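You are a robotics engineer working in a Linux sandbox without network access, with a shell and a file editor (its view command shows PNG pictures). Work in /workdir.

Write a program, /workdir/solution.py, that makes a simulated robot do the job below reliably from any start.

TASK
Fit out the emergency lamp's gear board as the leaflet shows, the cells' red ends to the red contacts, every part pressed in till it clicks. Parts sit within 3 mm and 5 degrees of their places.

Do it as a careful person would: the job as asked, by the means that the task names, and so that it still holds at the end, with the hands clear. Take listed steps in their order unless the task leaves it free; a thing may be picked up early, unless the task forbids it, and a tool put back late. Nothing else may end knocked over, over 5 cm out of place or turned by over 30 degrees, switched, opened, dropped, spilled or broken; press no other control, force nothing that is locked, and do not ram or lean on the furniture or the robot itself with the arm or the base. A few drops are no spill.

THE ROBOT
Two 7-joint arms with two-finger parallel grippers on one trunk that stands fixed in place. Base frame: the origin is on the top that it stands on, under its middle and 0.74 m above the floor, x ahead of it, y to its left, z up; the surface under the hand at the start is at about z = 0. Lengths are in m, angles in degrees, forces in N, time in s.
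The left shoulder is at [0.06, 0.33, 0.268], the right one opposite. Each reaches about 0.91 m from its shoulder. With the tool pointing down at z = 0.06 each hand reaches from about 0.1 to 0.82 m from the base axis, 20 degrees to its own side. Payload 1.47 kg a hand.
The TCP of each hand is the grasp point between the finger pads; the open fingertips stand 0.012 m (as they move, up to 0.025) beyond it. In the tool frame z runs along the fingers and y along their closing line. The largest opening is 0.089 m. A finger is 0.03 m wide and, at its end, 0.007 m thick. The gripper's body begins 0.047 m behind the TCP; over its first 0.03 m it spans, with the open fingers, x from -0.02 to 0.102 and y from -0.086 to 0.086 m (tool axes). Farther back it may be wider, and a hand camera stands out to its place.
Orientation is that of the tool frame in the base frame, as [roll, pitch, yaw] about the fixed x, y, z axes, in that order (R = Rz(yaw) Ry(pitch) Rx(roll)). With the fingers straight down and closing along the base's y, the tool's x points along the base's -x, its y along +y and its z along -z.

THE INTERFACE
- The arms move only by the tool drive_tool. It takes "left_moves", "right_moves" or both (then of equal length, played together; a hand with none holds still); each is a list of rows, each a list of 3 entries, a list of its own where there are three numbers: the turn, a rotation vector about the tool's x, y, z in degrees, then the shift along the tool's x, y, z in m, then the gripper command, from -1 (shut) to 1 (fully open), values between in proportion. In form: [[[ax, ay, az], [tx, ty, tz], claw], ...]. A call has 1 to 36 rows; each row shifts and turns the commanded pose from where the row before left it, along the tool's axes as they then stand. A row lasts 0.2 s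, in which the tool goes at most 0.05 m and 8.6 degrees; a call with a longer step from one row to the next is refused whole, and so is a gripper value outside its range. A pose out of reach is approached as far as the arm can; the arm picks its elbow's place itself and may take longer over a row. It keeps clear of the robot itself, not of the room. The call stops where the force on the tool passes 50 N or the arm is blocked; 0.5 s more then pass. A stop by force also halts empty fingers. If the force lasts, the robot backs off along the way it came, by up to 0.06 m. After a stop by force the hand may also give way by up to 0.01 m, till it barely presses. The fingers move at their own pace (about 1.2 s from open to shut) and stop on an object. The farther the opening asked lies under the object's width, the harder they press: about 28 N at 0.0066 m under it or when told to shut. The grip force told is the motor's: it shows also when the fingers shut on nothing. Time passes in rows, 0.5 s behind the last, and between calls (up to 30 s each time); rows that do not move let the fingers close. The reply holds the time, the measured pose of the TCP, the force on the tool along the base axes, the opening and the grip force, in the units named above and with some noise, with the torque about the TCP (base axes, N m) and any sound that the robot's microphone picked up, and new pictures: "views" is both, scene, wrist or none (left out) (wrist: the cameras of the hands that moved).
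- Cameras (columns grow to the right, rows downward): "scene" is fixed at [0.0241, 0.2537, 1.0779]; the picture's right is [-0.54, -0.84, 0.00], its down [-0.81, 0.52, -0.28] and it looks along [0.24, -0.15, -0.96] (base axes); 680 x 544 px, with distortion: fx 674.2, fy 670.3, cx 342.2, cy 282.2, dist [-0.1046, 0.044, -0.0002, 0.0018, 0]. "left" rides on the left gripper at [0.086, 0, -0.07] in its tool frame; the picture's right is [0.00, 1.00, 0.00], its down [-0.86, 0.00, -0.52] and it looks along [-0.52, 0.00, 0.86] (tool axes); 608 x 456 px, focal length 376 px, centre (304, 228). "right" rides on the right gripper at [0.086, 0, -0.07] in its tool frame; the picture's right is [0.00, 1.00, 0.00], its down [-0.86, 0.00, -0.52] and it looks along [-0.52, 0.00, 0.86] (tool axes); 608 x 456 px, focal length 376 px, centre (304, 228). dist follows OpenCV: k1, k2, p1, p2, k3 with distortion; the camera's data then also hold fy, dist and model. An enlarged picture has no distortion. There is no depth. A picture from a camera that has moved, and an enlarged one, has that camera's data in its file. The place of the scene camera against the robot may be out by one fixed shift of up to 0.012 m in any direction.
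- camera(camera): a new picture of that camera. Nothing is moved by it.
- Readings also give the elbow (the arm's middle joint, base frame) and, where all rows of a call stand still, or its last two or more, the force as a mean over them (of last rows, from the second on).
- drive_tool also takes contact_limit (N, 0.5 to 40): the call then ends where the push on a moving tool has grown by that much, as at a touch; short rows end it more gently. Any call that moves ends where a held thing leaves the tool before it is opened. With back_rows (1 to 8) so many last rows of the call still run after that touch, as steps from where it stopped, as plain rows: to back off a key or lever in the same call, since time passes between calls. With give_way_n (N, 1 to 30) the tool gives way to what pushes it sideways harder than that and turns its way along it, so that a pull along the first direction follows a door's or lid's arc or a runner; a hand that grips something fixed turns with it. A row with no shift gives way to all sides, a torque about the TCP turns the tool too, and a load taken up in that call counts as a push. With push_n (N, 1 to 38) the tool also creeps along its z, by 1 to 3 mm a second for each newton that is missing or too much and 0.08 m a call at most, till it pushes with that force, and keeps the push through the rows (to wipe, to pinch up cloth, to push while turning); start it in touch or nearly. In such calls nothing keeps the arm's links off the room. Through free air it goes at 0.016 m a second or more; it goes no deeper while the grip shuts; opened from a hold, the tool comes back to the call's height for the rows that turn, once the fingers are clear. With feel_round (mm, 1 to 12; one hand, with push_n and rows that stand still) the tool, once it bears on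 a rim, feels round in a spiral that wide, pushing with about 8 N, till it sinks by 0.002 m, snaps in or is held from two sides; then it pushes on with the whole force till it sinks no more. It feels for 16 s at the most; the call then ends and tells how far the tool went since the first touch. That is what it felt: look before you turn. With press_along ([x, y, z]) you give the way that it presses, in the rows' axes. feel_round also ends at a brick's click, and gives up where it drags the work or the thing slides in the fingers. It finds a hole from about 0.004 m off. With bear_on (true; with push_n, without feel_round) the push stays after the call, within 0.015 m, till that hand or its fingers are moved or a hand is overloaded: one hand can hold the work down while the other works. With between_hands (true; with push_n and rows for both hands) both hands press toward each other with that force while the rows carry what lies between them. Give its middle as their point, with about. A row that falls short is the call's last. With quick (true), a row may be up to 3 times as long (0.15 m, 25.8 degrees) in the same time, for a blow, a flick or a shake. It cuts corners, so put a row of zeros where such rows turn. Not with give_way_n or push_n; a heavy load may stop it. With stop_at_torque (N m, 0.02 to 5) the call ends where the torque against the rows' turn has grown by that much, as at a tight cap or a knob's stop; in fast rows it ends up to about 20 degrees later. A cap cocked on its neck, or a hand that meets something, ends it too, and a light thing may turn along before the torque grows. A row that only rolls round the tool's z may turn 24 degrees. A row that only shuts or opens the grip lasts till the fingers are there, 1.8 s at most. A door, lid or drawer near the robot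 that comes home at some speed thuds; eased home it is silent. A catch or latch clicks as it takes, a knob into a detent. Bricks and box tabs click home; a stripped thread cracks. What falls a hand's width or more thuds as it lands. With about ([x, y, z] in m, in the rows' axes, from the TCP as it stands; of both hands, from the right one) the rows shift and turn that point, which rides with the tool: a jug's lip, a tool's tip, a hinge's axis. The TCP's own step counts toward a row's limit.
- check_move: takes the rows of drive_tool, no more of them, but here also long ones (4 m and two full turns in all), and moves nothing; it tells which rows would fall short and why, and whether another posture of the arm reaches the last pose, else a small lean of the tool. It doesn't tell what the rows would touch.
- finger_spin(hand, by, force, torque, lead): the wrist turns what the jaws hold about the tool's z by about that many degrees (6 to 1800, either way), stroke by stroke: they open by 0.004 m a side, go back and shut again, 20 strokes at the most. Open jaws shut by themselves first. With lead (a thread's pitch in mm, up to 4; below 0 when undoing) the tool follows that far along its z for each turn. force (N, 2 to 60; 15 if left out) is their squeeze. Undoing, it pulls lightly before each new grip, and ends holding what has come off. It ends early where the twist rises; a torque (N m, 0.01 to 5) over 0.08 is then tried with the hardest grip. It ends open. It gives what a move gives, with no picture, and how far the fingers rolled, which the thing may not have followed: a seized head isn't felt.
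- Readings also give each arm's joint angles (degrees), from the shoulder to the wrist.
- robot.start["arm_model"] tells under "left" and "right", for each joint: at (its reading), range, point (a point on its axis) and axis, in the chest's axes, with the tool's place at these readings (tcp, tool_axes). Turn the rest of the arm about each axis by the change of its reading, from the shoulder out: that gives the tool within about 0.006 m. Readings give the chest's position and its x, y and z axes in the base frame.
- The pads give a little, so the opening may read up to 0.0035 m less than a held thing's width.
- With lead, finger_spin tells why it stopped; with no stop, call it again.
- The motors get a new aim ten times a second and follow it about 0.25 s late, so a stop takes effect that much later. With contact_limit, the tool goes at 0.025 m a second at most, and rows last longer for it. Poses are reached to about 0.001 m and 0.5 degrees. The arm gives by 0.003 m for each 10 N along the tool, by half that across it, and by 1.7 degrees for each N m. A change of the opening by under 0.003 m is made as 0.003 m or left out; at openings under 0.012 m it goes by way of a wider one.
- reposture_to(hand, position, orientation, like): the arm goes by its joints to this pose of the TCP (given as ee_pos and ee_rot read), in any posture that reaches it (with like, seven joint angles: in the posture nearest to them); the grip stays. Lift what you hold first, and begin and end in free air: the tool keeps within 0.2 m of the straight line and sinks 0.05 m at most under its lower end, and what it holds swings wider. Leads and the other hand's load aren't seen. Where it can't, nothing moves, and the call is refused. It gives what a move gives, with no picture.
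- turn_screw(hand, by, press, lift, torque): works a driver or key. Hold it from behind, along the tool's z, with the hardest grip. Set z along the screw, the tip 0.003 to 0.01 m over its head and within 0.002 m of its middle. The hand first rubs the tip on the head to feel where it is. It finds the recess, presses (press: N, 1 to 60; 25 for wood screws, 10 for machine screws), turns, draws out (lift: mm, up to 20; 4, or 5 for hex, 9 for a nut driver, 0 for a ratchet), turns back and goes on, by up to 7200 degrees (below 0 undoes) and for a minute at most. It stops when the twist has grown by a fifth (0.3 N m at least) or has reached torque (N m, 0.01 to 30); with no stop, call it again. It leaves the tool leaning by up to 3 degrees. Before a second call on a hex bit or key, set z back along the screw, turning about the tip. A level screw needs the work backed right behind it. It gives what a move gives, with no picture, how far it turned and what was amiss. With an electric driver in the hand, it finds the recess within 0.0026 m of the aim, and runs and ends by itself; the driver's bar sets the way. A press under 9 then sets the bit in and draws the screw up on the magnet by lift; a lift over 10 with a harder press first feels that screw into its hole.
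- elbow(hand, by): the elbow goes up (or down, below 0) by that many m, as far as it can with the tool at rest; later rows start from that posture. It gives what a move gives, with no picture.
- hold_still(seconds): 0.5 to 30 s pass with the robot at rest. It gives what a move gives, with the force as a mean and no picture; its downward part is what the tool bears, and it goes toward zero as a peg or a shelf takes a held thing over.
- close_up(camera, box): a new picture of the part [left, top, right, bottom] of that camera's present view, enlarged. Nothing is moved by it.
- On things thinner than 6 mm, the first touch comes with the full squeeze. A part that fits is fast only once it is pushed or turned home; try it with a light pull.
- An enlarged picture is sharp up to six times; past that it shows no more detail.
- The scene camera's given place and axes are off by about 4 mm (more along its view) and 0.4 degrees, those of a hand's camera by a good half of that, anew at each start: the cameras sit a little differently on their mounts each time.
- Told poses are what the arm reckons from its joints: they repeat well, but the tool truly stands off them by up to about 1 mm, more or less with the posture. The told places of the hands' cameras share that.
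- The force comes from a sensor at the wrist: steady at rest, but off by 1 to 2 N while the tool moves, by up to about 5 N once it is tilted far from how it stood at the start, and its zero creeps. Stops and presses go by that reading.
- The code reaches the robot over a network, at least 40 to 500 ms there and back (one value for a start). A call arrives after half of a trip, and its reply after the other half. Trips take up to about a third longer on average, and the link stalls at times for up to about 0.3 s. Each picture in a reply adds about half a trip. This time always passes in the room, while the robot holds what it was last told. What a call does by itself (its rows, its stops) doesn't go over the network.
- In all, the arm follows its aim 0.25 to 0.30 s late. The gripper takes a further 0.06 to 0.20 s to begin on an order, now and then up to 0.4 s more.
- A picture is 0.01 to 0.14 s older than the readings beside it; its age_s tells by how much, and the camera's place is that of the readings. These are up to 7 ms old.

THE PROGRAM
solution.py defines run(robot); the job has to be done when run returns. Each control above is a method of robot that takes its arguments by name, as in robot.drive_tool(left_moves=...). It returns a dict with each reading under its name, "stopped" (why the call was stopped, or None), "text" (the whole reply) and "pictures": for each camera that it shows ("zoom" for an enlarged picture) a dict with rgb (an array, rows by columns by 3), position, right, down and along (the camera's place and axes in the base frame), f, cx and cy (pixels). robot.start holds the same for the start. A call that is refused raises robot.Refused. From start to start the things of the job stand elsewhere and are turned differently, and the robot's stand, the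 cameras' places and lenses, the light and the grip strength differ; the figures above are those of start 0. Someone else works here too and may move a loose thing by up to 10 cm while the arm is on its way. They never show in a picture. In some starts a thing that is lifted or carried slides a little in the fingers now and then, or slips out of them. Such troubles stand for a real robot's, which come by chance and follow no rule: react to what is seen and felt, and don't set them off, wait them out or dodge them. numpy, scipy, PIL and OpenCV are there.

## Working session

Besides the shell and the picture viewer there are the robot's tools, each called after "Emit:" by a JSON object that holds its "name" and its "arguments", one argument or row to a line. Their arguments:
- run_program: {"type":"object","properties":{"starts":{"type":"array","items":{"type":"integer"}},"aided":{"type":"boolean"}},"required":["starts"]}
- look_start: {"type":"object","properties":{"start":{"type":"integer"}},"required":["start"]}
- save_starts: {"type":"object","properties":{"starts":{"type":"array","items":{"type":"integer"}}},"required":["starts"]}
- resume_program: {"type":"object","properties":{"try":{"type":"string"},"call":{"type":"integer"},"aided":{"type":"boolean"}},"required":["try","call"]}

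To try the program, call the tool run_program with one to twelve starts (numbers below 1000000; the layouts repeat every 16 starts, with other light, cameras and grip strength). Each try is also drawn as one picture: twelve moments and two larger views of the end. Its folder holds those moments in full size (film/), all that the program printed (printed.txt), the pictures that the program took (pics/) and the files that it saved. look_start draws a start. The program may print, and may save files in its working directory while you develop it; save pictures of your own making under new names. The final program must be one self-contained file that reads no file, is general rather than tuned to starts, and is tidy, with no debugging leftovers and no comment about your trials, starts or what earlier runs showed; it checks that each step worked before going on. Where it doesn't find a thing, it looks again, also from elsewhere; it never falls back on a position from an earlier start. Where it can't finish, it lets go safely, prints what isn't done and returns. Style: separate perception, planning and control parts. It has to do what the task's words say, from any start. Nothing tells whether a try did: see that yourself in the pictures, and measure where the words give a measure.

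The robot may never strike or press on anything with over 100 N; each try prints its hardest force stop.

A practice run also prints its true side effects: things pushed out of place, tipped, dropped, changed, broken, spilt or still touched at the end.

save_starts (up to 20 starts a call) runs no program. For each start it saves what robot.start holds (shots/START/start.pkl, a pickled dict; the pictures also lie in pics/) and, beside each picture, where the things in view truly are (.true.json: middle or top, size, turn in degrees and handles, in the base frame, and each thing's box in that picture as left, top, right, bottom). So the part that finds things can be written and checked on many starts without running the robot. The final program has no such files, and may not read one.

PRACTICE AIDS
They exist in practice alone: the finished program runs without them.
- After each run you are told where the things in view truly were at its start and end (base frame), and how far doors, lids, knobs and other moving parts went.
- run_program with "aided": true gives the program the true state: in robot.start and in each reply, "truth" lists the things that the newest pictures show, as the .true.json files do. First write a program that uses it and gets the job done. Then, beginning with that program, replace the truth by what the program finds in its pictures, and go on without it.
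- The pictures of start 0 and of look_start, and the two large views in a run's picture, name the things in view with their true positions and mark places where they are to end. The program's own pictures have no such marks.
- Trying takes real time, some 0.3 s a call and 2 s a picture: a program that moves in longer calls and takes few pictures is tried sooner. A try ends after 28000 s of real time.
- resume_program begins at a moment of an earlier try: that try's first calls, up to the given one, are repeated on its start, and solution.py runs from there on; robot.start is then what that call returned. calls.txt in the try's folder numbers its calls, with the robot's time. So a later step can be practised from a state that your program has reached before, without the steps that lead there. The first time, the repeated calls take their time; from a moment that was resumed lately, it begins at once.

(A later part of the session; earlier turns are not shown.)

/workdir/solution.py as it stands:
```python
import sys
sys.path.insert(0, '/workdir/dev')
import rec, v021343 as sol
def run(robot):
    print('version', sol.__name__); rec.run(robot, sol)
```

```bash
cd /workdir; wc -l src/*; cat build.sh; cat src/10_geometry* src/20_product*
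```

```text
  181 src/10_geometry.py
  187 src/20_product.py
  423 src/30_perception.py
  188 src/35_bench.py
  140 src/40_robot.py
  379 src/45_planner.py
  180 src/50_control.py
  300 src/60_job.py
 1978 total
#!/bin/bash
# ./build.sh: dev/sol.py only; dev: recording wrapper as solution.py; final: stripped single file
cd /workdir; cat src/*.py > dev/sol.py
cat >> dev/sol.py <<'EOT'

NOTE = None
def note(*a): print("  ", len(NOTE.log) - 1 if NOTE else "", *a)
def diff(a, b): return (pose_step(inverse(a) @ b) / leeway(1, 1, 1, 1)).round(1)
EOT
if [ "$1" == "final" ]; then cat src/*.py | grep -v '^ *note(' > solution.py; fi
if [ "$1" == "dev" ]; then
V=dev/v$(date +%H%M%S).py; cp dev/sol.py $V
cat > solution.py <<EOT
import sys
sys.path.insert(0, '/workdir/dev')
import rec, $(basename $V .py) as sol
def run(robot):
    print('version', sol.__name__); rec.run(robot, sol)
EOT
fi
"""Fits out the emergency lamp's gear board with two arms and their hand cameras.

The file has these parts: geometry helpers, the product as the leaflet shows it,
perception, planning, control, and the job that ties them together.
Lengths are in metres and angles in radians; a pose is a 4 x 4 matrix.
"""
import itertools
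from dataclasses import dataclass, field, replace
from functools import lru_cache

import cv2
import numpy as np
from scipy import ndimage
from scipy.linalg import block_diag
from scipy.optimize import least_squares
from scipy.sparse.csgraph import dijkstra
from scipy.spatial import ConvexHull
from scipy.spatial.distance import cdist
from scipy.spatial.transform import Rotation

# =============================================================================
# Geometry
# =============================================================================

MM = 0.001
DEG = np.pi / 180


def shift(x=0.0, y=0.0, z=0.0):
    """A translation; the arguments may be arrays."""
    offset = np.stack(np.broadcast_arrays(x, y, z), -1)
    pose = np.tile(np.eye(4), offset.shape[:-1] + (1, 1))
    pose[..., :3, 3] = offset
    return pose


def turn(axis, angle):
    """A rotation about the axis "x", "y" or "z"; the angle may be an array."""
    i, j = {"x": (1, 2), "y": (2, 0), "z": (0, 1)}[axis]
    pose = np.tile(np.eye(4), np.shape(angle) + (1, 1))
    pose[..., i, i] = pose[..., j, j] = np.cos(angle)
    pose[..., j, i] = np.sin(angle)
    pose[..., i, j] = -np.sin(angle)
    return pose


def make_pose(rotation, position):
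    pose = shift(*position)
    pose[:3, :3] = rotation.as_matrix()
    return pose


def step_pose(step):
    """The pose for six numbers: a shift and a rotation vector."""
    return make_pose(Rotation.from_rotvec(step[3:]), step[:3])


def pose_step(pose):
    return np.r_[pose[:3, 3], Rotation.from_matrix(pose[:3, :3]).as_rotvec()]


def inverse(pose):
    return np.linalg.inv(pose)


def apply(pose, points):
    """Points moved by one pose, or by each of many."""
    points = np.asarray(points, float)
    if points.ndim == 1:
        return pose[..., :3, :3] @ points + pose[..., :3, 3]
    return points @ np.swapaxes(pose[..., :3, :3], -1, -2) + pose[..., None, :3, 3]


def place_of(pose):
    return pose[..., :3, 3]


def heading_of(pose):
    return np.arctan2(pose[1, 0], pose[0, 0])


def tilt_of(pose):
    return np.arccos(np.clip(pose[2, 2], -1, 1))


def gap_between(first, second):
    """Distance and angle between two poses."""
    step = pose_step(inverse(first) @ second)
    return norm(step[:3]), norm(step[3:])


def raised(pose, height):
    return shift(z=height) @ pose


def norm(vectors):
    return np.linalg.norm(vectors, axis=-1)


def unit(vectors):
    vectors = np.asarray(vectors, float)
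    return vectors / (norm(vectors)[..., None] + 1e-12)


def wrap(angle):
    return (angle + np.pi) % (2 * np.pi) - np.pi


def circle(count):
    """So many angles, spread evenly round a full turn."""
    return np.arange(count) * 2 * np.pi / count


class Solid:
    """A convex piece in one colour; a print is a piece with next to no thickness."""

    def __init__(self, corners, colour=None):
        self.corners, self.colour = np.asarray(corners, float), colour
        self.hull = ConvexHull(self.corners)
        self.planes = np.unique(self.hull.equations.round(6), axis=0)
        self.thickness, self.breadth, _ = np.sort(np.ptp(self.corners, axis=0))
        self.is_print = self.thickness < 0.2 * MM
        self.print_normal = np.eye(3)[np.ptp(self.corners, axis=0).argmin()] * self.is_print

    def moved(self, pose):
        return Solid(apply(pose, self.corners), self.colour)

    def distance(self, points):
        """Signed distance of points from the piece, taken a little short near its corners."""
        return (points @ self.planes[:, :3].T + self.planes[:, 3]).max(-1)

    def entry(self, eye, points, inset=0.0):
        """Where rays from the eye enter the piece, as a share of the way to each point; infinite if they miss."""
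        slope = (points - eye) @ self.planes[:, :3].T + 1e-12
        crossing = -(self.planes[:, :3] @ eye + self.planes[:, 3] + inset) / slope
        enters, leaves = np.where(slope < 0, crossing, 0).max(-1), np.where(slope > 0, crossing, np.inf).min(-1)
        return np.where(enters < leaves, enters, np.inf)

    def edges(self, spacing):
        """Along all edges, rows of point, direction and the two faces' normals, each as long as its face is wide."""
        rows = []
        for face, neighbours in enumerate(self.hull.neighbors):
            for k, other in enumerate(neighbours):
                normals = self.hull.equations[[face, other], :3]
                if face < other and normals[0] @ normals[1] < 0.9999:
                    start, end = self.corners[np.delete(self.hull.simplices[face], k)]
                    on_face = np.abs(normals @ (self.corners - start).T) < 1e-7
                    widths = (on_face * norm(np.cross(self.corners - start, unit(end - start)))).max(1)
                    count = int(round(norm(end - start) / spacing + 0.3))
                    rows += [[start + (end - start) * (i + 0.5) / count, unit(end - start), *normals * widths[:, None]]
                             for i in range(count)]
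        return np.reshape(rows, (-1, 4, 3))

    def spots(self, spacing):
        """Rows of point and normal, spread evenly over the faces."""
        faces = self.corners[self.hull.simplices]
        area = np.cumsum(norm(np.cross(faces[:, 1] - faces[:, 0], faces[:, 2] - faces[:, 0])) / 2)
        chosen = np.searchsorted(area, np.arange(0.5, area[-1] / spacing ** 2) * spacing ** 2)
        shares = np.random.default_rng(0).dirichlet([1, 1, 1], len(chosen))
        return np.stack([np.einsum("nk,nki->ni", shares, faces[chosen]), self.hull.equations[chosen, :3]], 1)


def block(x, y, length, width, bottom, top, colour=None, bevel=0.0):
    """A box, with its measures in millimetres."""
    half = np.array([length, width, top - bottom]) / 2 - bevel * (1 - np.eye(3))
    corners = (np.array(list(itertools.product((-1, 1), repeat=3)))[:, None] * half).reshape(-1, 3)
    return Solid(np.unique(corners + [x, y, (top + bottom) / 2], axis=0) * MM, colour)


def turned(x, y, profile, colour=None, facets=24):
    """An upright round piece with a profile of (height, diameter) pairs, in millimetres."""
    corners = [[x + d / 2 * np.cos(a), y + d / 2 * np.sin(a), z] for z, d in profile for a in circle(facets)]
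    return Solid(np.array(corners) * MM, colour)


def capsule_balls(start, end, radius):
    """Rows of centre and radius that cover a capsule."""
    count = 1 + int(np.ceil(norm(np.subtract(end, start)) / radius))
    return np.c_[np.linspace(start, end, count), np.full(count, radius)]


# =============================================================================
# The product: the parts, the board, and the leaflet's steps
# =============================================================================

COLOURS = {
    "purple": (135, 80, 180), "red": (205, 45, 40), "orange": (230, 120, 40), "yellow": (225, 180, 35),
    "blue": (40, 85, 175), "mint": (95, 190, 110), "green": (35, 100, 50),
    "white": (200, 198, 185), "grey": (160, 160, 152), "black": (40, 40, 42),
}
# How far a drop in brightness, besides a change of tint, tells that a piece of this colour ends.
DARKENING = {"white": 0.06, "grey": 0.4, "black": -0.15}
TRAY_COLOUR = "blue"

# Measures of the product, in millimetres.
PRINT, TRAY_FLOOR, BOARD_TOP, POST_TOP = 0.05, 4.0, 11.0, 33.8
CELLS_X, CELL_ROWS, POSTS_Y, BUTTON_X = -75, (31, -31, 0), (-55, 55), 97

UPRIGHT, ON_SIDE, ON_END, UPSIDE_DOWN = np.eye(4), turn("x", np.pi / 2), turn("y", np.pi / 2), turn("x", np.pi)


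class Shape:
    """A rigid thing made of convex pieces, with samples of its edges and its coloured faces."""

    def __init__(self, solids, spacing=1.5 * MM):
        self.solids = solids
        self.bodies = [solid for solid in solids if not solid.is_print]
        self.corners = np.vstack([solid.corners for solid in self.bodies])
        self.size = np.ptp(self.corners, axis=0)
        self.radius = norm(self.corners).max()

        edges = [solid.edges(spacing) for solid in solids]
        self.edges = np.vstack(edges)
        self.edge_outward = unit(unit(self.edges[:, 2:]).sum(1))
        self.edge_owner = np.repeat(np.arange(len(solids)), [len(rows) for rows in edges])
        self.edge_colours = np.array([solid.colour for solid in solids])[self.edge_owner]
        self.edge_breadths = np.array([solid.breadth for solid in solids])[self.edge_owner]
        self.edge_print_normals = np.array([solid.print_normal for solid in solids])[self.edge_owner]
        self.edge_shades = unit([COLOURS[colour] for colour in self.edge_colours])
        self.edge_darkenings = np.array([DARKENING.get(colour, 0.0) for colour in self.edge_colours])

        spots = [self._open_spots(solid, 2 * spacing) for solid in solids]
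        self.spots, self.spot_area = np.vstack(spots), (2 * spacing) ** 2
        self.spot_colours = np.repeat([solid.colour for solid in solids], [len(rows) for rows in spots])

    def _open_spots(self, solid, spacing):
        """Spots of a piece that no other piece covers; fine print has none."""
        spots = solid.spots(spacing)
        if solid.is_print and solid.breadth < 6 * MM:
            return spots[:0]
        for other in self.solids:
            if other is not solid:
                spots = spots[other.distance(spots[:, 0] + 1.1 * MM * solid.is_print * spots[:, 1]) > 0.7 * MM]
        return spots

    def distance(self, points):
        return np.min([solid.distance(points) for solid in self.bodies], 0)


@dataclass(eq=False)
class Kind:
    """A sort of part. Its frame lies in its middle, with z up as it sits on the board."""
    name: str
    shape: Shape
    seeds: tuple                     # the colours by which it is first noticed
    rests: tuple = (UPRIGHT, ON_SIDE, ON_END, UPSIDE_DOWN)
    alike: np.ndarray = field(default_factory=lambda: turn("z", circle(2)))  # turns that leave it looking the same
    round_about: int = None          # the axis of a round part
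    floor: float = 0.0               # the height of what it usually lies on
    grip_height: float = 10 * MM     # of the fingertips over its bottom
    lead_in: float = 6 * MM          # how high over its seat it may first meet the board
    guided_from: float = 2.8 * MM    # from this height down it can only go home
    let_go_at: float = 0.0           # how high over its seat the fingers have to leave it
    is_board: bool = False


def plug_in(name, size, colour, prints, seeds, foot_colour=None):
    """A body on a narrower plug foot; the prints are given with the top at height zero."""
    length, width, height = size
    body = block(0, 0, length, width, 6 - height / 2, height / 2, colour, bevel=0.55)
    foot = block(0, 0, length - 4, width - 4, -height / 2, 6.5 - height / 2, foot_colour or colour, bevel=0.5)
    prints = [solid.moved(shift(z=height / 2 * MM)) for solid in prints]
    return Kind(name, Shape([body, foot] + prints), seeds, floor=TRAY_FLOOR * MM)


def disc(x, z, diameter, colour):
    return turned(x, 0, [(z - PRINT, diameter), (z + PRINT, diameter)], colour, facets=12)


def fuse(name, length, colour):
    ends = [block(side * (length / 2 - 5), 0, 3.1, 4.1, 0, PRINT, "grey") for side in (-1, 1)]
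    return plug_in(name, (length, 14, 23), colour, ends + [block(0, 0, length - 13, 1.2, 0, PRINT, "grey")], (colour,))


def terminal_block(name, poles):
    places = (np.arange(poles) - (poles - 1) / 2) * 7.5
    screws = [disc(x, 0, 5.4, "grey") for x in places]
    holes = [block(x, side * 8, 4, 2 * PRINT, -11.4, -6.4, "black") for x in places for side in (-1, 1)]
    return plug_in(f"{name} terminal block", (7.5 * poles + 1.5, 16, 22), "mint", screws + holes, ("mint",))


CELL = Kind("cell",
            Shape([turned(0, 0, [(-32.6, 17), (-32, 18.3), (21, 18.3)], "purple").moved(ON_END),
                   turned(0, 0, [(21, 18.3), (31, 18.3), (31.7, 16.8)], "red").moved(ON_END)]),
            ("purple", "red"), rests=(UPRIGHT,), alike=UPRIGHT[None], round_about=0,
            grip_height=5.5 * MM, lead_in=14 * MM, guided_from=8.5 * MM, let_go_at=5.5 * MM)
CLAMP_BAR = Kind("clamp bar",
                 Shape([block(0, 0, 128, 16, -4.5, 4.5, "orange")]
                       + [disc(x, z, 7.1, "black") for x in POSTS_Y for z in (-4.5, 4.5)], spacing=2 * MM),
                 ("orange",), rests=(UPRIGHT, ON_SIDE), grip_height=2.5 * MM, lead_in=9.5 * MM, guided_from=5 * MM)
CHARGER = plug_in("charger module", (52, 24, 30), "black",
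                  [block(x, 0, 1.8, 18.1, 0, PRINT, "grey") for x in range(-20, 21, 4)], ("grey",))
RELAY = plug_in("relay", (20, 17, 30), "blue", [block(0, 0, 11.2, 8.2, 0, PRINT, "grey")],
                ("grey", "blue"), foot_colour="black")
MAINS_FUSE, BATTERY_FUSE = fuse("mains fuse", 32, "red"), fuse("battery fuse", 22, "yellow")
BUTTON_CAP = Kind("button cap",
                  Shape([turned(0, 0, [(-7, 16), (5.3, 16), (6.8, 13)], "white"), disc(0, -7, 7, "black")]),
                  ("white",), rests=(UPRIGHT, ON_SIDE, UPSIDE_DOWN), alike=turn("z", circle(12)), round_about=2,
                  grip_height=3 * MM, lead_in=8 * MM, guided_from=4.5 * MM)
NARROW_BLOCK, MEDIUM_BLOCK, WIDE_BLOCK = terminal_block("narrow", 2), terminal_block("medium", 3), terminal_block("wide", 4)


@dataclass(eq=False)
class Seat:
    """A part's place in the board's frame, whose x runs from the cells toward the test button."""
    kind: Kind
    x: float
    y: float
    bottom: float = BOARD_TOP
    heading: float = 0.0
    socket: str = None

    @property
    def pose(self):
        height = self.bottom * MM + self.kind.shape.size[2] / 2
        return shift(self.x * MM, self.y * MM, height) @ turn("z", self.heading)


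# The leaflet's steps in their order. A cell's red end is its +x end, and so it meets the red contact.
SEATS = [Seat(CELL, CELLS_X, y, bottom=15) for y in CELL_ROWS] + [
    Seat(CLAMP_BAR, CELLS_X, 0, bottom=POST_TOP, heading=np.pi / 2),
    Seat(CHARGER, 12, 43, socket="white"),
    Seat(RELAY, 66, 43, socket="white"),
    Seat(RELAY, 102, 43, socket="white"),
    Seat(MAINS_FUSE, 0, 0, socket="red"),
    Seat(BATTERY_FUSE, 50, 0, socket="yellow"),
    Seat(BUTTON_CAP, BUTTON_X, 0, bottom=17),
    Seat(MEDIUM_BLOCK, 2, -43, socket="white"),
    Seat(WIDE_BLOCK, 51, -43, socket="white"),
    Seat(NARROW_BLOCK, 97, -43, socket="white"),
]


def board_solids():
    """The bare board: plate, circuit board, sockets, cell contacts and clips, posts, and the button."""
    solids = [block(0, 0, 244, 136, 1.2, 9.4, "white", bevel=1), block(0, 0, 236, 128, 9.4, BOARD_TOP, "green")]
    for seat in SEATS:
        if seat.socket:
            length, width = seat.kind.shape.size[:2] / MM + 3
            solids.append(block(seat.x, seat.y, length, width, BOARD_TOP, 17.1, seat.socket))
    for y in CELL_ROWS:
        solids += [block(CELLS_X + side * 35.4, y, 3.7, 12, BOARD_TOP, 29, colour)
                   for side, colour in ((1, "red"), (-1, "black"))]
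        for x in (CELLS_X - 20, CELLS_X + 20):
            solids.append(block(x, y, 5.9, 24.6, BOARD_TOP, 15.2, "black"))
            solids += [block(x, y + side * 10.9, 5.9, 2.8, 15.2, 24.2, "black") for side in (-1, 1)]
    for y in POSTS_Y:
        solids.append(turned(CELLS_X, y, [(BOARD_TOP, 11.2), (POST_TOP, 11.2)], "white", facets=16))
        solids.append(turned(CELLS_X, y, [(POST_TOP, 6.3), (41.7, 6.3), (42.9, 3.9)], "white", facets=12))
    solids.append(block(BUTTON_X, 0, 11.8, 11.8, BOARD_TOP, 16.8, "black"))
    solids.append(turned(BUTTON_X, 0, [(16.8, 6.2), (24, 6.2), (25, 4.2)], "white", facets=12))
    return solids


@lru_cache(maxsize=2)
def board_after(steps):
    """The board with the parts of so many steps on it."""
    parts = [solid.moved(seat.pose) for seat in SEATS[:steps] for solid in seat.kind.shape.solids]
    return Kind("gear board", Shape(board_solids() + parts, spacing=2.5 * MM), ("yellow",), rests=(UPRIGHT,),
                is_board=True)


# The leaflet leans back on its prop; its frame lies at the middle of its front edge.
LEAFLET_HALF_WIDTH = 0.21
LEAFLET = Solid([[x, side * LEAFLET_HALF_WIDTH, z]
                 for x, z in ((0, 0), (0.193, 0), (0.193, 0.265), (0.13, 0.265)) for side in (-1, 1)])
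```

```bash
cd /workdir; cat src/30_perception*
```

```text
# =============================================================================
# Perception: pictures, fitting shapes to them, and finding things
# =============================================================================

CAMERA_MOUNT = shift(0.086, 0.0, -0.07) @ turn("y", -31.1 * DEG) @ turn("z", 90 * DEG)
LEAST_TRUST = 0.4


def filled_patches(mask, least):
    """The convex outlines of the mask's patches that have at least so many pixels."""
    filled = np.zeros(mask.shape, np.uint8)
    for contour in cv2.findContours(mask.astype(np.uint8), cv2.RETR_EXTERNAL, cv2.CHAIN_APPROX_SIMPLE)[0]:
        if cv2.contourArea(contour) > least:
            cv2.fillConvexPoly(filled, cv2.convexHull(contour), 1)
    return filled > 0


def colour_masks(image):
    """For each named colour, the pixels that may show it. The tray throws blue light on what stands in it."""
    hue, saturation, value = np.moveaxis(cv2.cvtColor(image / 255, cv2.COLOR_RGB2HSV), -1, 0)

    def tinted(low, high, least):
        return ((hue - low) % 360 < high - low) & (saturation > least) & (value > 0.06)

    green, blue = tinted(100, 195, 0.22), tinted(195, 242, 0.35)
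    tray, neutral = filled_patches(blue, 4000), saturation < 0.27
    table_level, tray_level = (np.median(value[mask] if mask.any() else value) for mask in (green & ~tray, blue))
    level = np.where(tray, 0.5 * tray_level, table_level)
    return {
        "purple": tinted(243, 305, 0.22), "red": tinted(-50, 15, 0.38), "orange": tinted(15, 35, 0.45),
        "yellow": tinted(35, 64, 0.3), "green": green, "blue": blue,
        "mint": tinted(100, 140, 0.25) & (value > 1.1 * level) | (green & tray),
        "white": neutral & (value > 1.15 * level), "grey": neutral & (value > 0.3 * level),
        "black": neutral | (value < np.where(tray, 1.1, 0.65) * level),
    }


class View:
    """A hand camera's picture, the pose of the tool as it was taken, and which pixels are free to sight."""

    def __init__(self, picture, tcp, mount):
        axes = np.transpose([picture[axis] for axis in ("right", "down", "along")])
        self.tool = make_pose(Rotation.from_matrix(axes @ CAMERA_MOUNT[:3, :3].T), tcp)
        self.remount(mount)
        self.focal, self.centre = picture["f"], np.array([picture["cx"], picture["cy"]]) - 0.5
        self.image = cv2.GaussianBlur(picture["rgb"].astype(np.float32), (0, 0), 0.7)
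        self.masks = colour_masks(self.image)
        self.free = np.ones(self.image.shape[:2], bool)

    def remount(self, mount):
        self.pose = self.tool @ mount
        self.eye = place_of(self.pose)

    def depth(self, points):
        return (points - self.eye) @ self.pose[:3, 2]

    def project(self, points):
        local = (points - self.eye) @ self.pose[:3, :3]
        return self.centre + self.focal * local[..., :2] / np.maximum(local[..., 2:], 0.005)

    def on_level(self, pixels, height):
        """Where the rays of these pixels meet a level plane."""
        rays = (pixels - self.centre) / self.focal @ self.pose[:3, :2].T + self.pose[:3, 2]
        return self.eye + rays * ((height - self.eye[2]) / np.minimum(rays[..., 2], -0.01))[..., None]

    def read(self, mask, pixels):
        """The mask's value at the pixels; outside the picture it is false."""
        limit = np.array(mask.shape[::-1]) - 1
        inside = ((pixels > 1) & (pixels < limit - 1)).all(-1)
        index = np.rint(np.clip(pixels, 0, limit)).astype(int)
        return mask[index[..., 1], index[..., 0]] & inside

    def shows(self, points):
        return self.read(self.free, self.project(points))

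    def share_shown(self, thing):
        """The share of the thing that lies in the free part of the picture."""
        return self.shows(apply(thing.pose, thing.kind.shape.spots[:, 0])).mean()

    def outline(self, solids, pose, margin=2):
        """The pixels that the solids cover."""
        mask = np.zeros(self.free.shape, np.uint8)
        for solid in solids:
            corners = apply(pose, solid.corners)
            if self.depth(corners).min() > 0.005:
                cv2.fillConvexPoly(mask, cv2.convexHull(np.rint(self.project(corners)).astype(np.int32)), 1)
        return cv2.dilate(mask, np.ones((2 * margin + 1,) * 2, np.uint8)) > 0

    def block_where(self, hidden):
        """Blocks the pixels whose point just over the table is hidden, as the given function tells."""
        height, width = self.free.shape
        grid = np.stack(np.meshgrid(np.arange(1.5, width, 4), np.arange(1.5, height, 4)), -1)
        mask = hidden(self.eye, self.on_level(grid, 0.015).reshape(-1, 3)).reshape(grid.shape[:2])
        self.free &= cv2.resize(mask.astype(np.uint8), (width, height), interpolation=cv2.INTER_NEAREST) == 0


@dataclass(eq=False)
class Thing:
    """Something of a known kind at a pose; trust tells how well pictures bore it out, from 0 to 1."""
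    kind: Kind
    pose: np.ndarray
    trust: float = 0.0

    @property
    def place(self):
        return place_of(self.pose)

    def distance(self, points):
        return self.kind.shape.distance(apply(inverse(self.pose), points))

    def overlaps(self, other):
        return min(self.distance(other.place), other.distance(self.place)) < 3 * MM


def upright_over(goal, thing):
    """The goal, turned so that the thing gets there with the least turning."""
    kind = thing.kind
    if kind.round_about is None:
        return min(goal @ kind.alike, key=lambda pose: gap_between(pose, thing.pose)[1])
    least, _ = Rotation.align_vectors(goal[:3, kind.round_about], thing.pose[:3, kind.round_about])
    return make_pose(least * Rotation.from_matrix(thing.pose[:3, :3]), place_of(goal))


def on_silhouette(edges, eye):
    """Which edge samples lie between a face turned to the eye and one turned away."""
    sight = eye[..., None, :] - edges[:, 0]
    return ((sight * edges[:, 2]).sum(-1) > 0) != ((sight * edges[:, 3]).sum(-1) > 0)


def visible_edges(view, shape, pose, others):
    """Indices of the shape's edge samples that should show as a change of colour."""
    eye = apply(inverse(pose), view.eye)
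    points = apply(pose, shape.edges[:, 0])
    broad = shape.edge_breadths > 2.5 * view.depth(points) / view.focal
    normals = shape.edge_print_normals
    edge_on = np.abs((unit(eye - shape.edges[:, 0]) * normals).sum(-1)) < 0.2 * norm(normals)
    index = np.flatnonzero(on_silhouette(shape.edges, eye) & view.shows(points) & broad & ~edge_on)
    beside = shape.edges[index, 0] + 0.25 * MM * shape.edge_outward[index]
    entries = np.array([solid.entry(eye, beside) for solid in shape.solids])
    entries[shape.edge_owner[index], np.arange(len(index))] = np.inf
    behind = np.array([solid.colour for solid in shape.solids])[entries.argmin(0)]
    lead = (1 - entries.min(0)) * norm(beside - eye)
    index = index[np.isinf(lead) | ((lead < 1.5 * MM) & (behind != shape.edge_colours[index]))]
    for other in others:
        into = inverse(other.pose)
        eye, ends = apply(into, view.eye), apply(into, points[index])
        in_line = norm(np.cross(eye, unit(ends - eye))) < other.kind.shape.radius + 1 * MM
        if in_line.any():
            entries = np.array([solid.entry(eye, ends, inset=-0.7 * MM) for solid in other.kind.shape.bodies])
            index = index[entries.min(0) > 1]
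    return index


def find_edges(view, shape, pose, index, reach):
    """Searches across each edge sample, so many metres either way, for where its piece's colour ends.

    Gives the points, the outward directions in the picture, the pixels found and which of them are sound.
    """
    edges = shape.edges[index]
    points = apply(pose, edges[:, 0])
    pixels = view.project(points)
    along = unit(view.project(apply(pose, edges[:, 0] + 1e-4 * edges[:, 1])) - pixels)
    outward = view.project(apply(pose, edges[:, 0] + 1e-4 * shape.edge_outward[index])) - pixels
    across = along[:, ::-1] * [-1, 1]
    across *= np.sign((across * outward).sum(-1))[:, None]

    span = max(reach * view.focal / np.median(view.depth(points)), 2.0)
    offsets = np.arange(-np.ceil(span) - 1.5, np.ceil(span) + 1.6, 0.5)
    line = pixels[:, None] + offsets[:, None] * across[:, None]
    profile = sum(cv2.remap(view.image, (line + side * along[:, None]).astype(np.float32), None, cv2.INTER_LINEAR,
                            borderMode=cv2.BORDER_REPLICATE) for side in (-1, 0, 1)) / 3

    shade, darkening = shape.edge_shades[index, None], shape.edge_darkenings[index, None]
    brightness = (profile * shade).sum(-1)
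    level = 130 * norm(profile - brightness[..., None] * shade) / (norm(profile) + 35) - darkening * brightness

    rise = ndimage.maximum_filter1d(level[:, 3:] - level[:, :-3], 5)[:, 1:-1]
    offsets = (offsets[3:] + offsets[:-3])[1:-1] / 2
    change = norm(profile[:, 3:] - profile[:, :-3])
    peaks = (change[:, 1:-1] >= change[:, 2:]) & (change[:, 1:-1] >= change[:, :-2])
    blends_in = shape.edge_colours[index, None] == TRAY_COLOUR
    rise = peaks * (rise + change[:, 1:-1] * np.where(blends_in, 0.7, 0.1 * (rise > 0)))
    rows, best = np.arange(len(index)), np.argmax(rise * np.exp(-0.5 * (offsets / (0.8 * span)) ** 2), 1)
    before, peak, after = (change[rows, best + k] for k in range(3))
    fine = np.clip(0.25 * (before - after) / np.minimum(before - 2 * peak + after, -1e-6), -0.5, 0.5)
    found = pixels + (offsets[best] + fine)[:, None] * across
    return points, across, found, (rise[rows, best] > 4) & view.read(view.free, found)


def edge_misfit(view, shape, pose, index, reach):
    """For each edge sample: how far off the picture's edge lies, the doubt in that, and its rate of change.

    The rate is with the pose, and with the swelling that glare and blur give to prints and to bodies.
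    """
    points, across, found, sound = find_edges(view, shape, pose, index, reach)
    pixel = view.depth(points) / view.focal
    misfit = np.where(sound, ((found - view.project(points)) * across).sum(-1) * pixel, np.inf)
    sideways = across @ view.pose[:3, :2].T
    normal = sideways - (((points - view.eye) * sideways).sum(-1) / view.depth(points))[:, None] * view.pose[:3, 2]
    faces = shape.edges[index, 2:]
    sight = unit(apply(inverse(pose), view.eye) - shape.edges[index, 0])
    sliver = ((faces * sight[:, None]).sum(-1) * (norm(faces) > 2.5 * MM)).max(1).clip(min=0)
    doubt = np.hypot(0.4 * pixel, 0.12 * MM) + 0.6 * sliver * (sliver < 1 * MM + 2 * pixel)
    printed = shape.edge_print_normals[index].any(1)
    return misfit, doubt, np.c_[normal, np.cross(points - place_of(pose), normal), printed, ~printed]


def agreement(view, thing, others=()):
    """The share of the thing's edges that the picture bears out."""
    shape = thing.kind.shape
    index = visible_edges(view, shape, thing.pose, others)
    if len(index) < 10:
        return 0.0
    misfit, doubt, _ = edge_misfit(view, shape, thing.pose, index, 1 * MM)
    borne_out = np.abs(misfit) < 3 * doubt
    excused = ~borne_out & (shape.edge_colours[index] == TRAY_COLOUR)
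    return borne_out.sum() / max(len(index) - excused.sum() / 2, 20)


def fit(views, thing, leeway, reach, others=(), axes=np.eye(3)):
    """The thing with its pose fitted to the edges in the views.

    Leeway is the doubt in the given pose, along and about the axes; reach is how far edges are sought at first.
    """
    shape, pose, frame = thing.kind.shape, thing.pose.copy(), block_diag(axes, axes, np.eye(2))
    leeway = np.r_[leeway, 0.1 * MM, 0.06 * MM]
    for stage, span in enumerate(np.geomspace(reach, 0.7 * MM, 7)):
        if stage % 3 == 0:
            seen = [(view, visible_edges(view, shape, pose, others)) for view in views]
        rows = [edge_misfit(view, shape, pose, index, span) for view, index in seen if len(index)]
        if not rows:
            break
        misfit, doubt, rate = (np.concatenate(column) for column in zip(*rows))
        misfit, doubt, rate = (column[np.isfinite(misfit)] for column in (misfit, doubt, rate @ frame))
        drift = np.r_[place_of(pose) - thing.place,
                      Rotation.from_matrix(pose[:3, :3] @ thing.pose[:3, :3].T).as_rotvec(), 0, 0] @ frame
        step = np.zeros(8)
        for _ in range(4):
            scale = np.maximum(doubt, 0.25 * span)
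            weight = 1 / (scale ** 2 + (misfit - rate @ step) ** 2) / 8
            hold = 1 / (np.square(leeway) + (drift + step) ** 2 / 6)
            step = np.linalg.solve(rate.T * weight @ rate + np.diag(hold), rate.T * weight @ misfit - hold * drift)
        step = frame @ step
        pose = make_pose(Rotation.from_rotvec(step[3:6]) * Rotation.from_matrix(pose[:3, :3]), place_of(pose) + step[:3])
    fitted = Thing(thing.kind, pose)
    fitted.trust = agreement(views[-1], fitted, others)
    return fitted


def leeway(sideways, upward, tilt, spin):
    return np.array([sideways * MM, sideways * MM, upward * MM, tilt * DEG, tilt * DEG, spin * DEG])


def resting_leeway(kind):
    """The doubt in a rough pose; a cell may lie aslant on the rack's pegs."""
    return leeway(5, 0.3, 0.3, 10) if kind.is_board else leeway(5, 3, 6 if kind is CELL else 2, 10)


def calibrated_mount(views, board):
    """The camera's true place on the tool, from views of the board from several sides."""
    board = replace(board, pose=shift(*board.place[:2]) @ turn("z", heading_of(board.pose)))
    in_camera = [inverse(view.pose) @ fit([view], board, leeway(4, 4, 1, 1), 4 * MM).pose for view in views]

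    def errors(values):
        mount = CAMERA_MOUNT @ step_pose(values[:6])
        into_board = inverse(board.pose @ step_pose(values[6:]))
        misses = [pose_step(into_board @ view.tool @ mount @ seen) / leeway(0.4, 0.5, 0.15, 0.1)
                  for view, seen in zip(views, in_camera)]
        return np.concatenate(misses + [values / np.r_[leeway(2.5, 2.5, 0.3, 0.3), leeway(20, 0.2, 0.1, 10)]])

    return CAMERA_MOUNT @ step_pose(least_squares(errors, np.zeros(12), x_scale=MM, loss="soft_l1").x[:6])


def refit(view, thing, other_poses, doubt, others=(), axes=np.eye(3)):
    """The thing fitted from its pose or, if the view hardly bears that out, from the best of some others."""
    seen = fit([view], thing, doubt, 2.5 * MM, others, axes)
    note("refit", round(seen.trust, 2), diff(thing.pose, seen.pose))
    if seen.trust < 0.85:
        rivals = [fit([view], replace(thing, pose=pose), 2.5 * doubt, 2.5 * MM, others, axes) for pose in other_poses]
        rival = max(rivals, key=lambda rival: rival.trust)
        note("rival", round(rival.trust, 2), diff(thing.pose, rival.pose))
        if rival.trust > max(seen.trust + 0.12, 0.5):
            return rival
    return seen


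def part_in(view, thing, others):
    """A part between the open fingers as a close view shows it; ribs or screws may have been miscounted."""
    shifted = [thing.pose @ shift(along * MM) for along in (-4, 4)]
    return refit(view, thing, shifted, leeway(1, 0.7, 1.5, 2), others)


def load_in(view, load):
    """The held part, in the tool frame, as the view shows it; it may have slid or swung between the pads."""
    pads = view.tool @ shift(z=20 * MM)
    slid = [pads @ shift(along * MM, 0, down * MM) @ turn("y", pitch * DEG) @ shift(z=-20 * MM) @ load.pose
            for along, down, pitch in itertools.product((-4, 0, 4), (0, 4, 8), (-12, 0, 12))]
    doubt = np.array([0.6 * MM, 0.4 * MM, 0.6 * MM, 0.5 * DEG, 2 * DEG, 0.5 * DEG])
    seen = refit(view, replace(load, pose=view.tool @ load.pose), slid, doubt, axes=view.tool[:3, :3])
    return replace(seen, pose=inverse(view.tool) @ seen.pose) if seen.trust > 0.5 else load


def between_pads(seen, planned):
    """A part's pose in the tool frame once the pads have centred and squared it."""
    pitch = Rotation.from_matrix(seen[:3, :3] @ planned[:3, :3].T).as_rotvec()[1]
    pose = turn("y", pitch) @ planned
    pose[:3, 3] = seen[0, 3], 0.0, seen[2, 3]
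    return pose


def facing_areas(view, spots, poses):
    """For each pose and spot, the cosine under which the view sees it; zero if turned away."""
    sight = unit(apply(inverse(poses), view.eye)[:, None] - spots[:, 0])
    return np.maximum((sight * spots[:, 1]).sum(-1), 0)


def colour_match(view, kind, poses, masks):
    """For each pose: how far the picture has the kind's colours inside its outline, and others round it."""
    shape = kind.shape
    every = max(len(shape.spots) // 800, 1)
    spots, colours = shape.spots[::every], shape.spot_colours[::every]
    pixels = view.project(apply(poses, spots[:, 0]))
    facing = facing_areas(view, spots, poses)
    areas = facing * view.read(view.free, pixels)
    score, total = 0.0, 1e-9
    for colour in set(colours) & set(masks):
        own = colours == colour
        area = areas[:, own].sum(1) + 1e-9
        score += (areas[:, own] * view.read(masks[colour], pixels[:, own])).sum(1) / np.sqrt(area)
        total += np.sqrt(area)
    score *= np.minimum(areas.sum(1) / facing.sum(1) / 0.6, 1) / total
    body = shape.solids[0].colour
    if body in (TRAY_COLOUR, "black") or kind.is_board:
        return score
    index = np.flatnonzero(shape.edge_owner == 0)[::3]
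    edges = shape.edges[index]
    ring = view.project(apply(poses, edges[:, 0] + 3 * MM * shape.edge_outward[index]))
    counted = on_silhouette(edges, apply(inverse(poses), view.eye)) & view.read(view.free, ring)
    return score * (1 - (counted & view.read(masks[body], ring)).sum(1) / np.maximum(counted.sum(1), 1))


def guess_poses(view, kind, rest, colour, centre, area):
    """Poses at all headings that put the kind's patch of this colour on a blob of about its size."""
    shape = kind.shape
    count, floor = 72 if kind.is_board else 24, kind.floor
    poses = turn("z", circle(count)) @ rest
    poses[:, :3, 3] = view.on_level(centre, floor + shape.size[2] / 2)
    poses[:, 2, 3] = floor - apply(rest, shape.corners)[:, 2].min() * (not kind.is_board)
    black_tops = (shape.spot_colours == "black") & (shape.spots[:, 1] @ rest[2, :3] > 0.9)
    spots = shape.spots[(shape.spot_colours == colour) | (black_tops & (colour == "grey"))]
    facing = facing_areas(view, spots, poses) + 1e-9
    middle = (apply(poses, spots[:, 0]) * facing[..., None]).sum(1) / facing.sum(1)[:, None]
    poses[:, :3, 3] += view.on_level(np.tile(centre, (count, 1)), middle[:, 2]) - middle
    ratio = area * (view.depth(middle) / view.focal) ** 2 / (facing.sum(1) * shape.spot_area)
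    return poses[(ratio > 0.35) & (ratio < 3.5)]


def best_guess(view, kind, poses, masks):
    """The pose that matches the colours best, improved by a short random search."""
    random = np.random.default_rng(0)
    scores = colour_match(view, kind, poses, masks)
    for spread in (1.0, 0.6, 0.3):
        if scores.max() < 0.3:
            break
        best = poses[scores.argmax()]
        x, y, spin = random.normal(size=(3, 40)) * spread * [[4 * MM], [4 * MM], [min(3 * MM / kind.shape.radius, 0.15)]]
        poses = shift(best[0, 3] + x, best[1, 3] + y) @ turn("z", spin) @ shift(-best[0, 3], -best[1, 3]) @ best
        poses[0] = best
        scores = colour_match(view, kind, poses, masks)
    return poses[scores.argmax()], scores.max()


def blobs(mask):
    """Middle and area of each patch in a mask."""
    closed = cv2.morphologyEx(mask.astype(np.uint8), cv2.MORPH_CLOSE, np.ones((3, 3), np.uint8))
    _, _, stats, centres = cv2.connectedComponentsWithStats(closed)
    return [(centre, area) for centre, area in zip(centres[1:], stats[1:, cv2.CC_STAT_AREA]) if area >= 20]


def judged(view, thing, masks):
    """The thing with its trust lowered by as much as its colours fail to show."""
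    return replace(thing, trust=thing.trust * colour_match(view, thing.kind, thing.pose[None], masks)[0])


def explain_blob(view, kind, rest, colour, centre, area, masks, others):
    """The ways in which a thing of this kind, resting in this way, accounts for a blob."""
    poses = guess_poses(view, kind, rest, colour, centre, area)
    pose, match = best_guess(view, kind, poses, masks) if len(poses) else (None, 0)
    if match < 0.5:
        return []
    nearly_square = kind.round_about is None and kind.shape.size[0] < 1.3 * kind.shape.size[1]
    poses = [pose, pose @ turn("z", np.pi / 2)] if nearly_square else [pose]
    return [judged(view, fit([view], Thing(kind, pose), resting_leeway(kind), 3 * MM, others), masks) for pose in poses]


def detect(view, kinds, others=(), expected=(), wanted=lambda place: True, tipped=()):
    """The things of these kinds in a view, apart from the others that are known to be there.

    Expected things are tried where they were last seen. The tipped kinds are also sought on their sides.
    """
    unexplained, found = view.free.copy(), []
    for other in others:
        unexplained &= ~view.outline(other.kind.shape.solids[2 * other.kind.is_board:], other.pose)
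    candidates = [judged(view, fit([view], thing, resting_leeway(thing.kind), 3 * MM, others), view.masks)
                  for thing in expected]
    while kinds:
        masks = {colour: mask & unexplained for colour, mask in view.masks.items()}
        seeds = {colour: blobs(masks[colour]) for kind in kinds for colour in kind.seeds}
        for kind in kinds:
            for rest, colour in itertools.product(kind.rests if kind in tipped else kind.rests[:1], kind.seeds):
                for centre, area in seeds[colour]:
                    if wanted(view.on_level(centre, 0.015)):
                        candidates += explain_blob(view, kind, rest, colour, centre, area, masks, others)
        known = len(found)
        for thing in sorted(candidates, key=lambda thing: -thing.trust):
            if thing.trust > LEAST_TRUST and not any(thing.overlaps(other) for other in found):
                found.append(thing)
                unexplained &= ~view.outline(thing.kind.shape.solids, thing.pose)
        # Cells that touch make one blob, so what is left of it is tried again.
        kinds, candidates = {thing.kind for thing in found[known:]} & {CELL}, []
    return found
```

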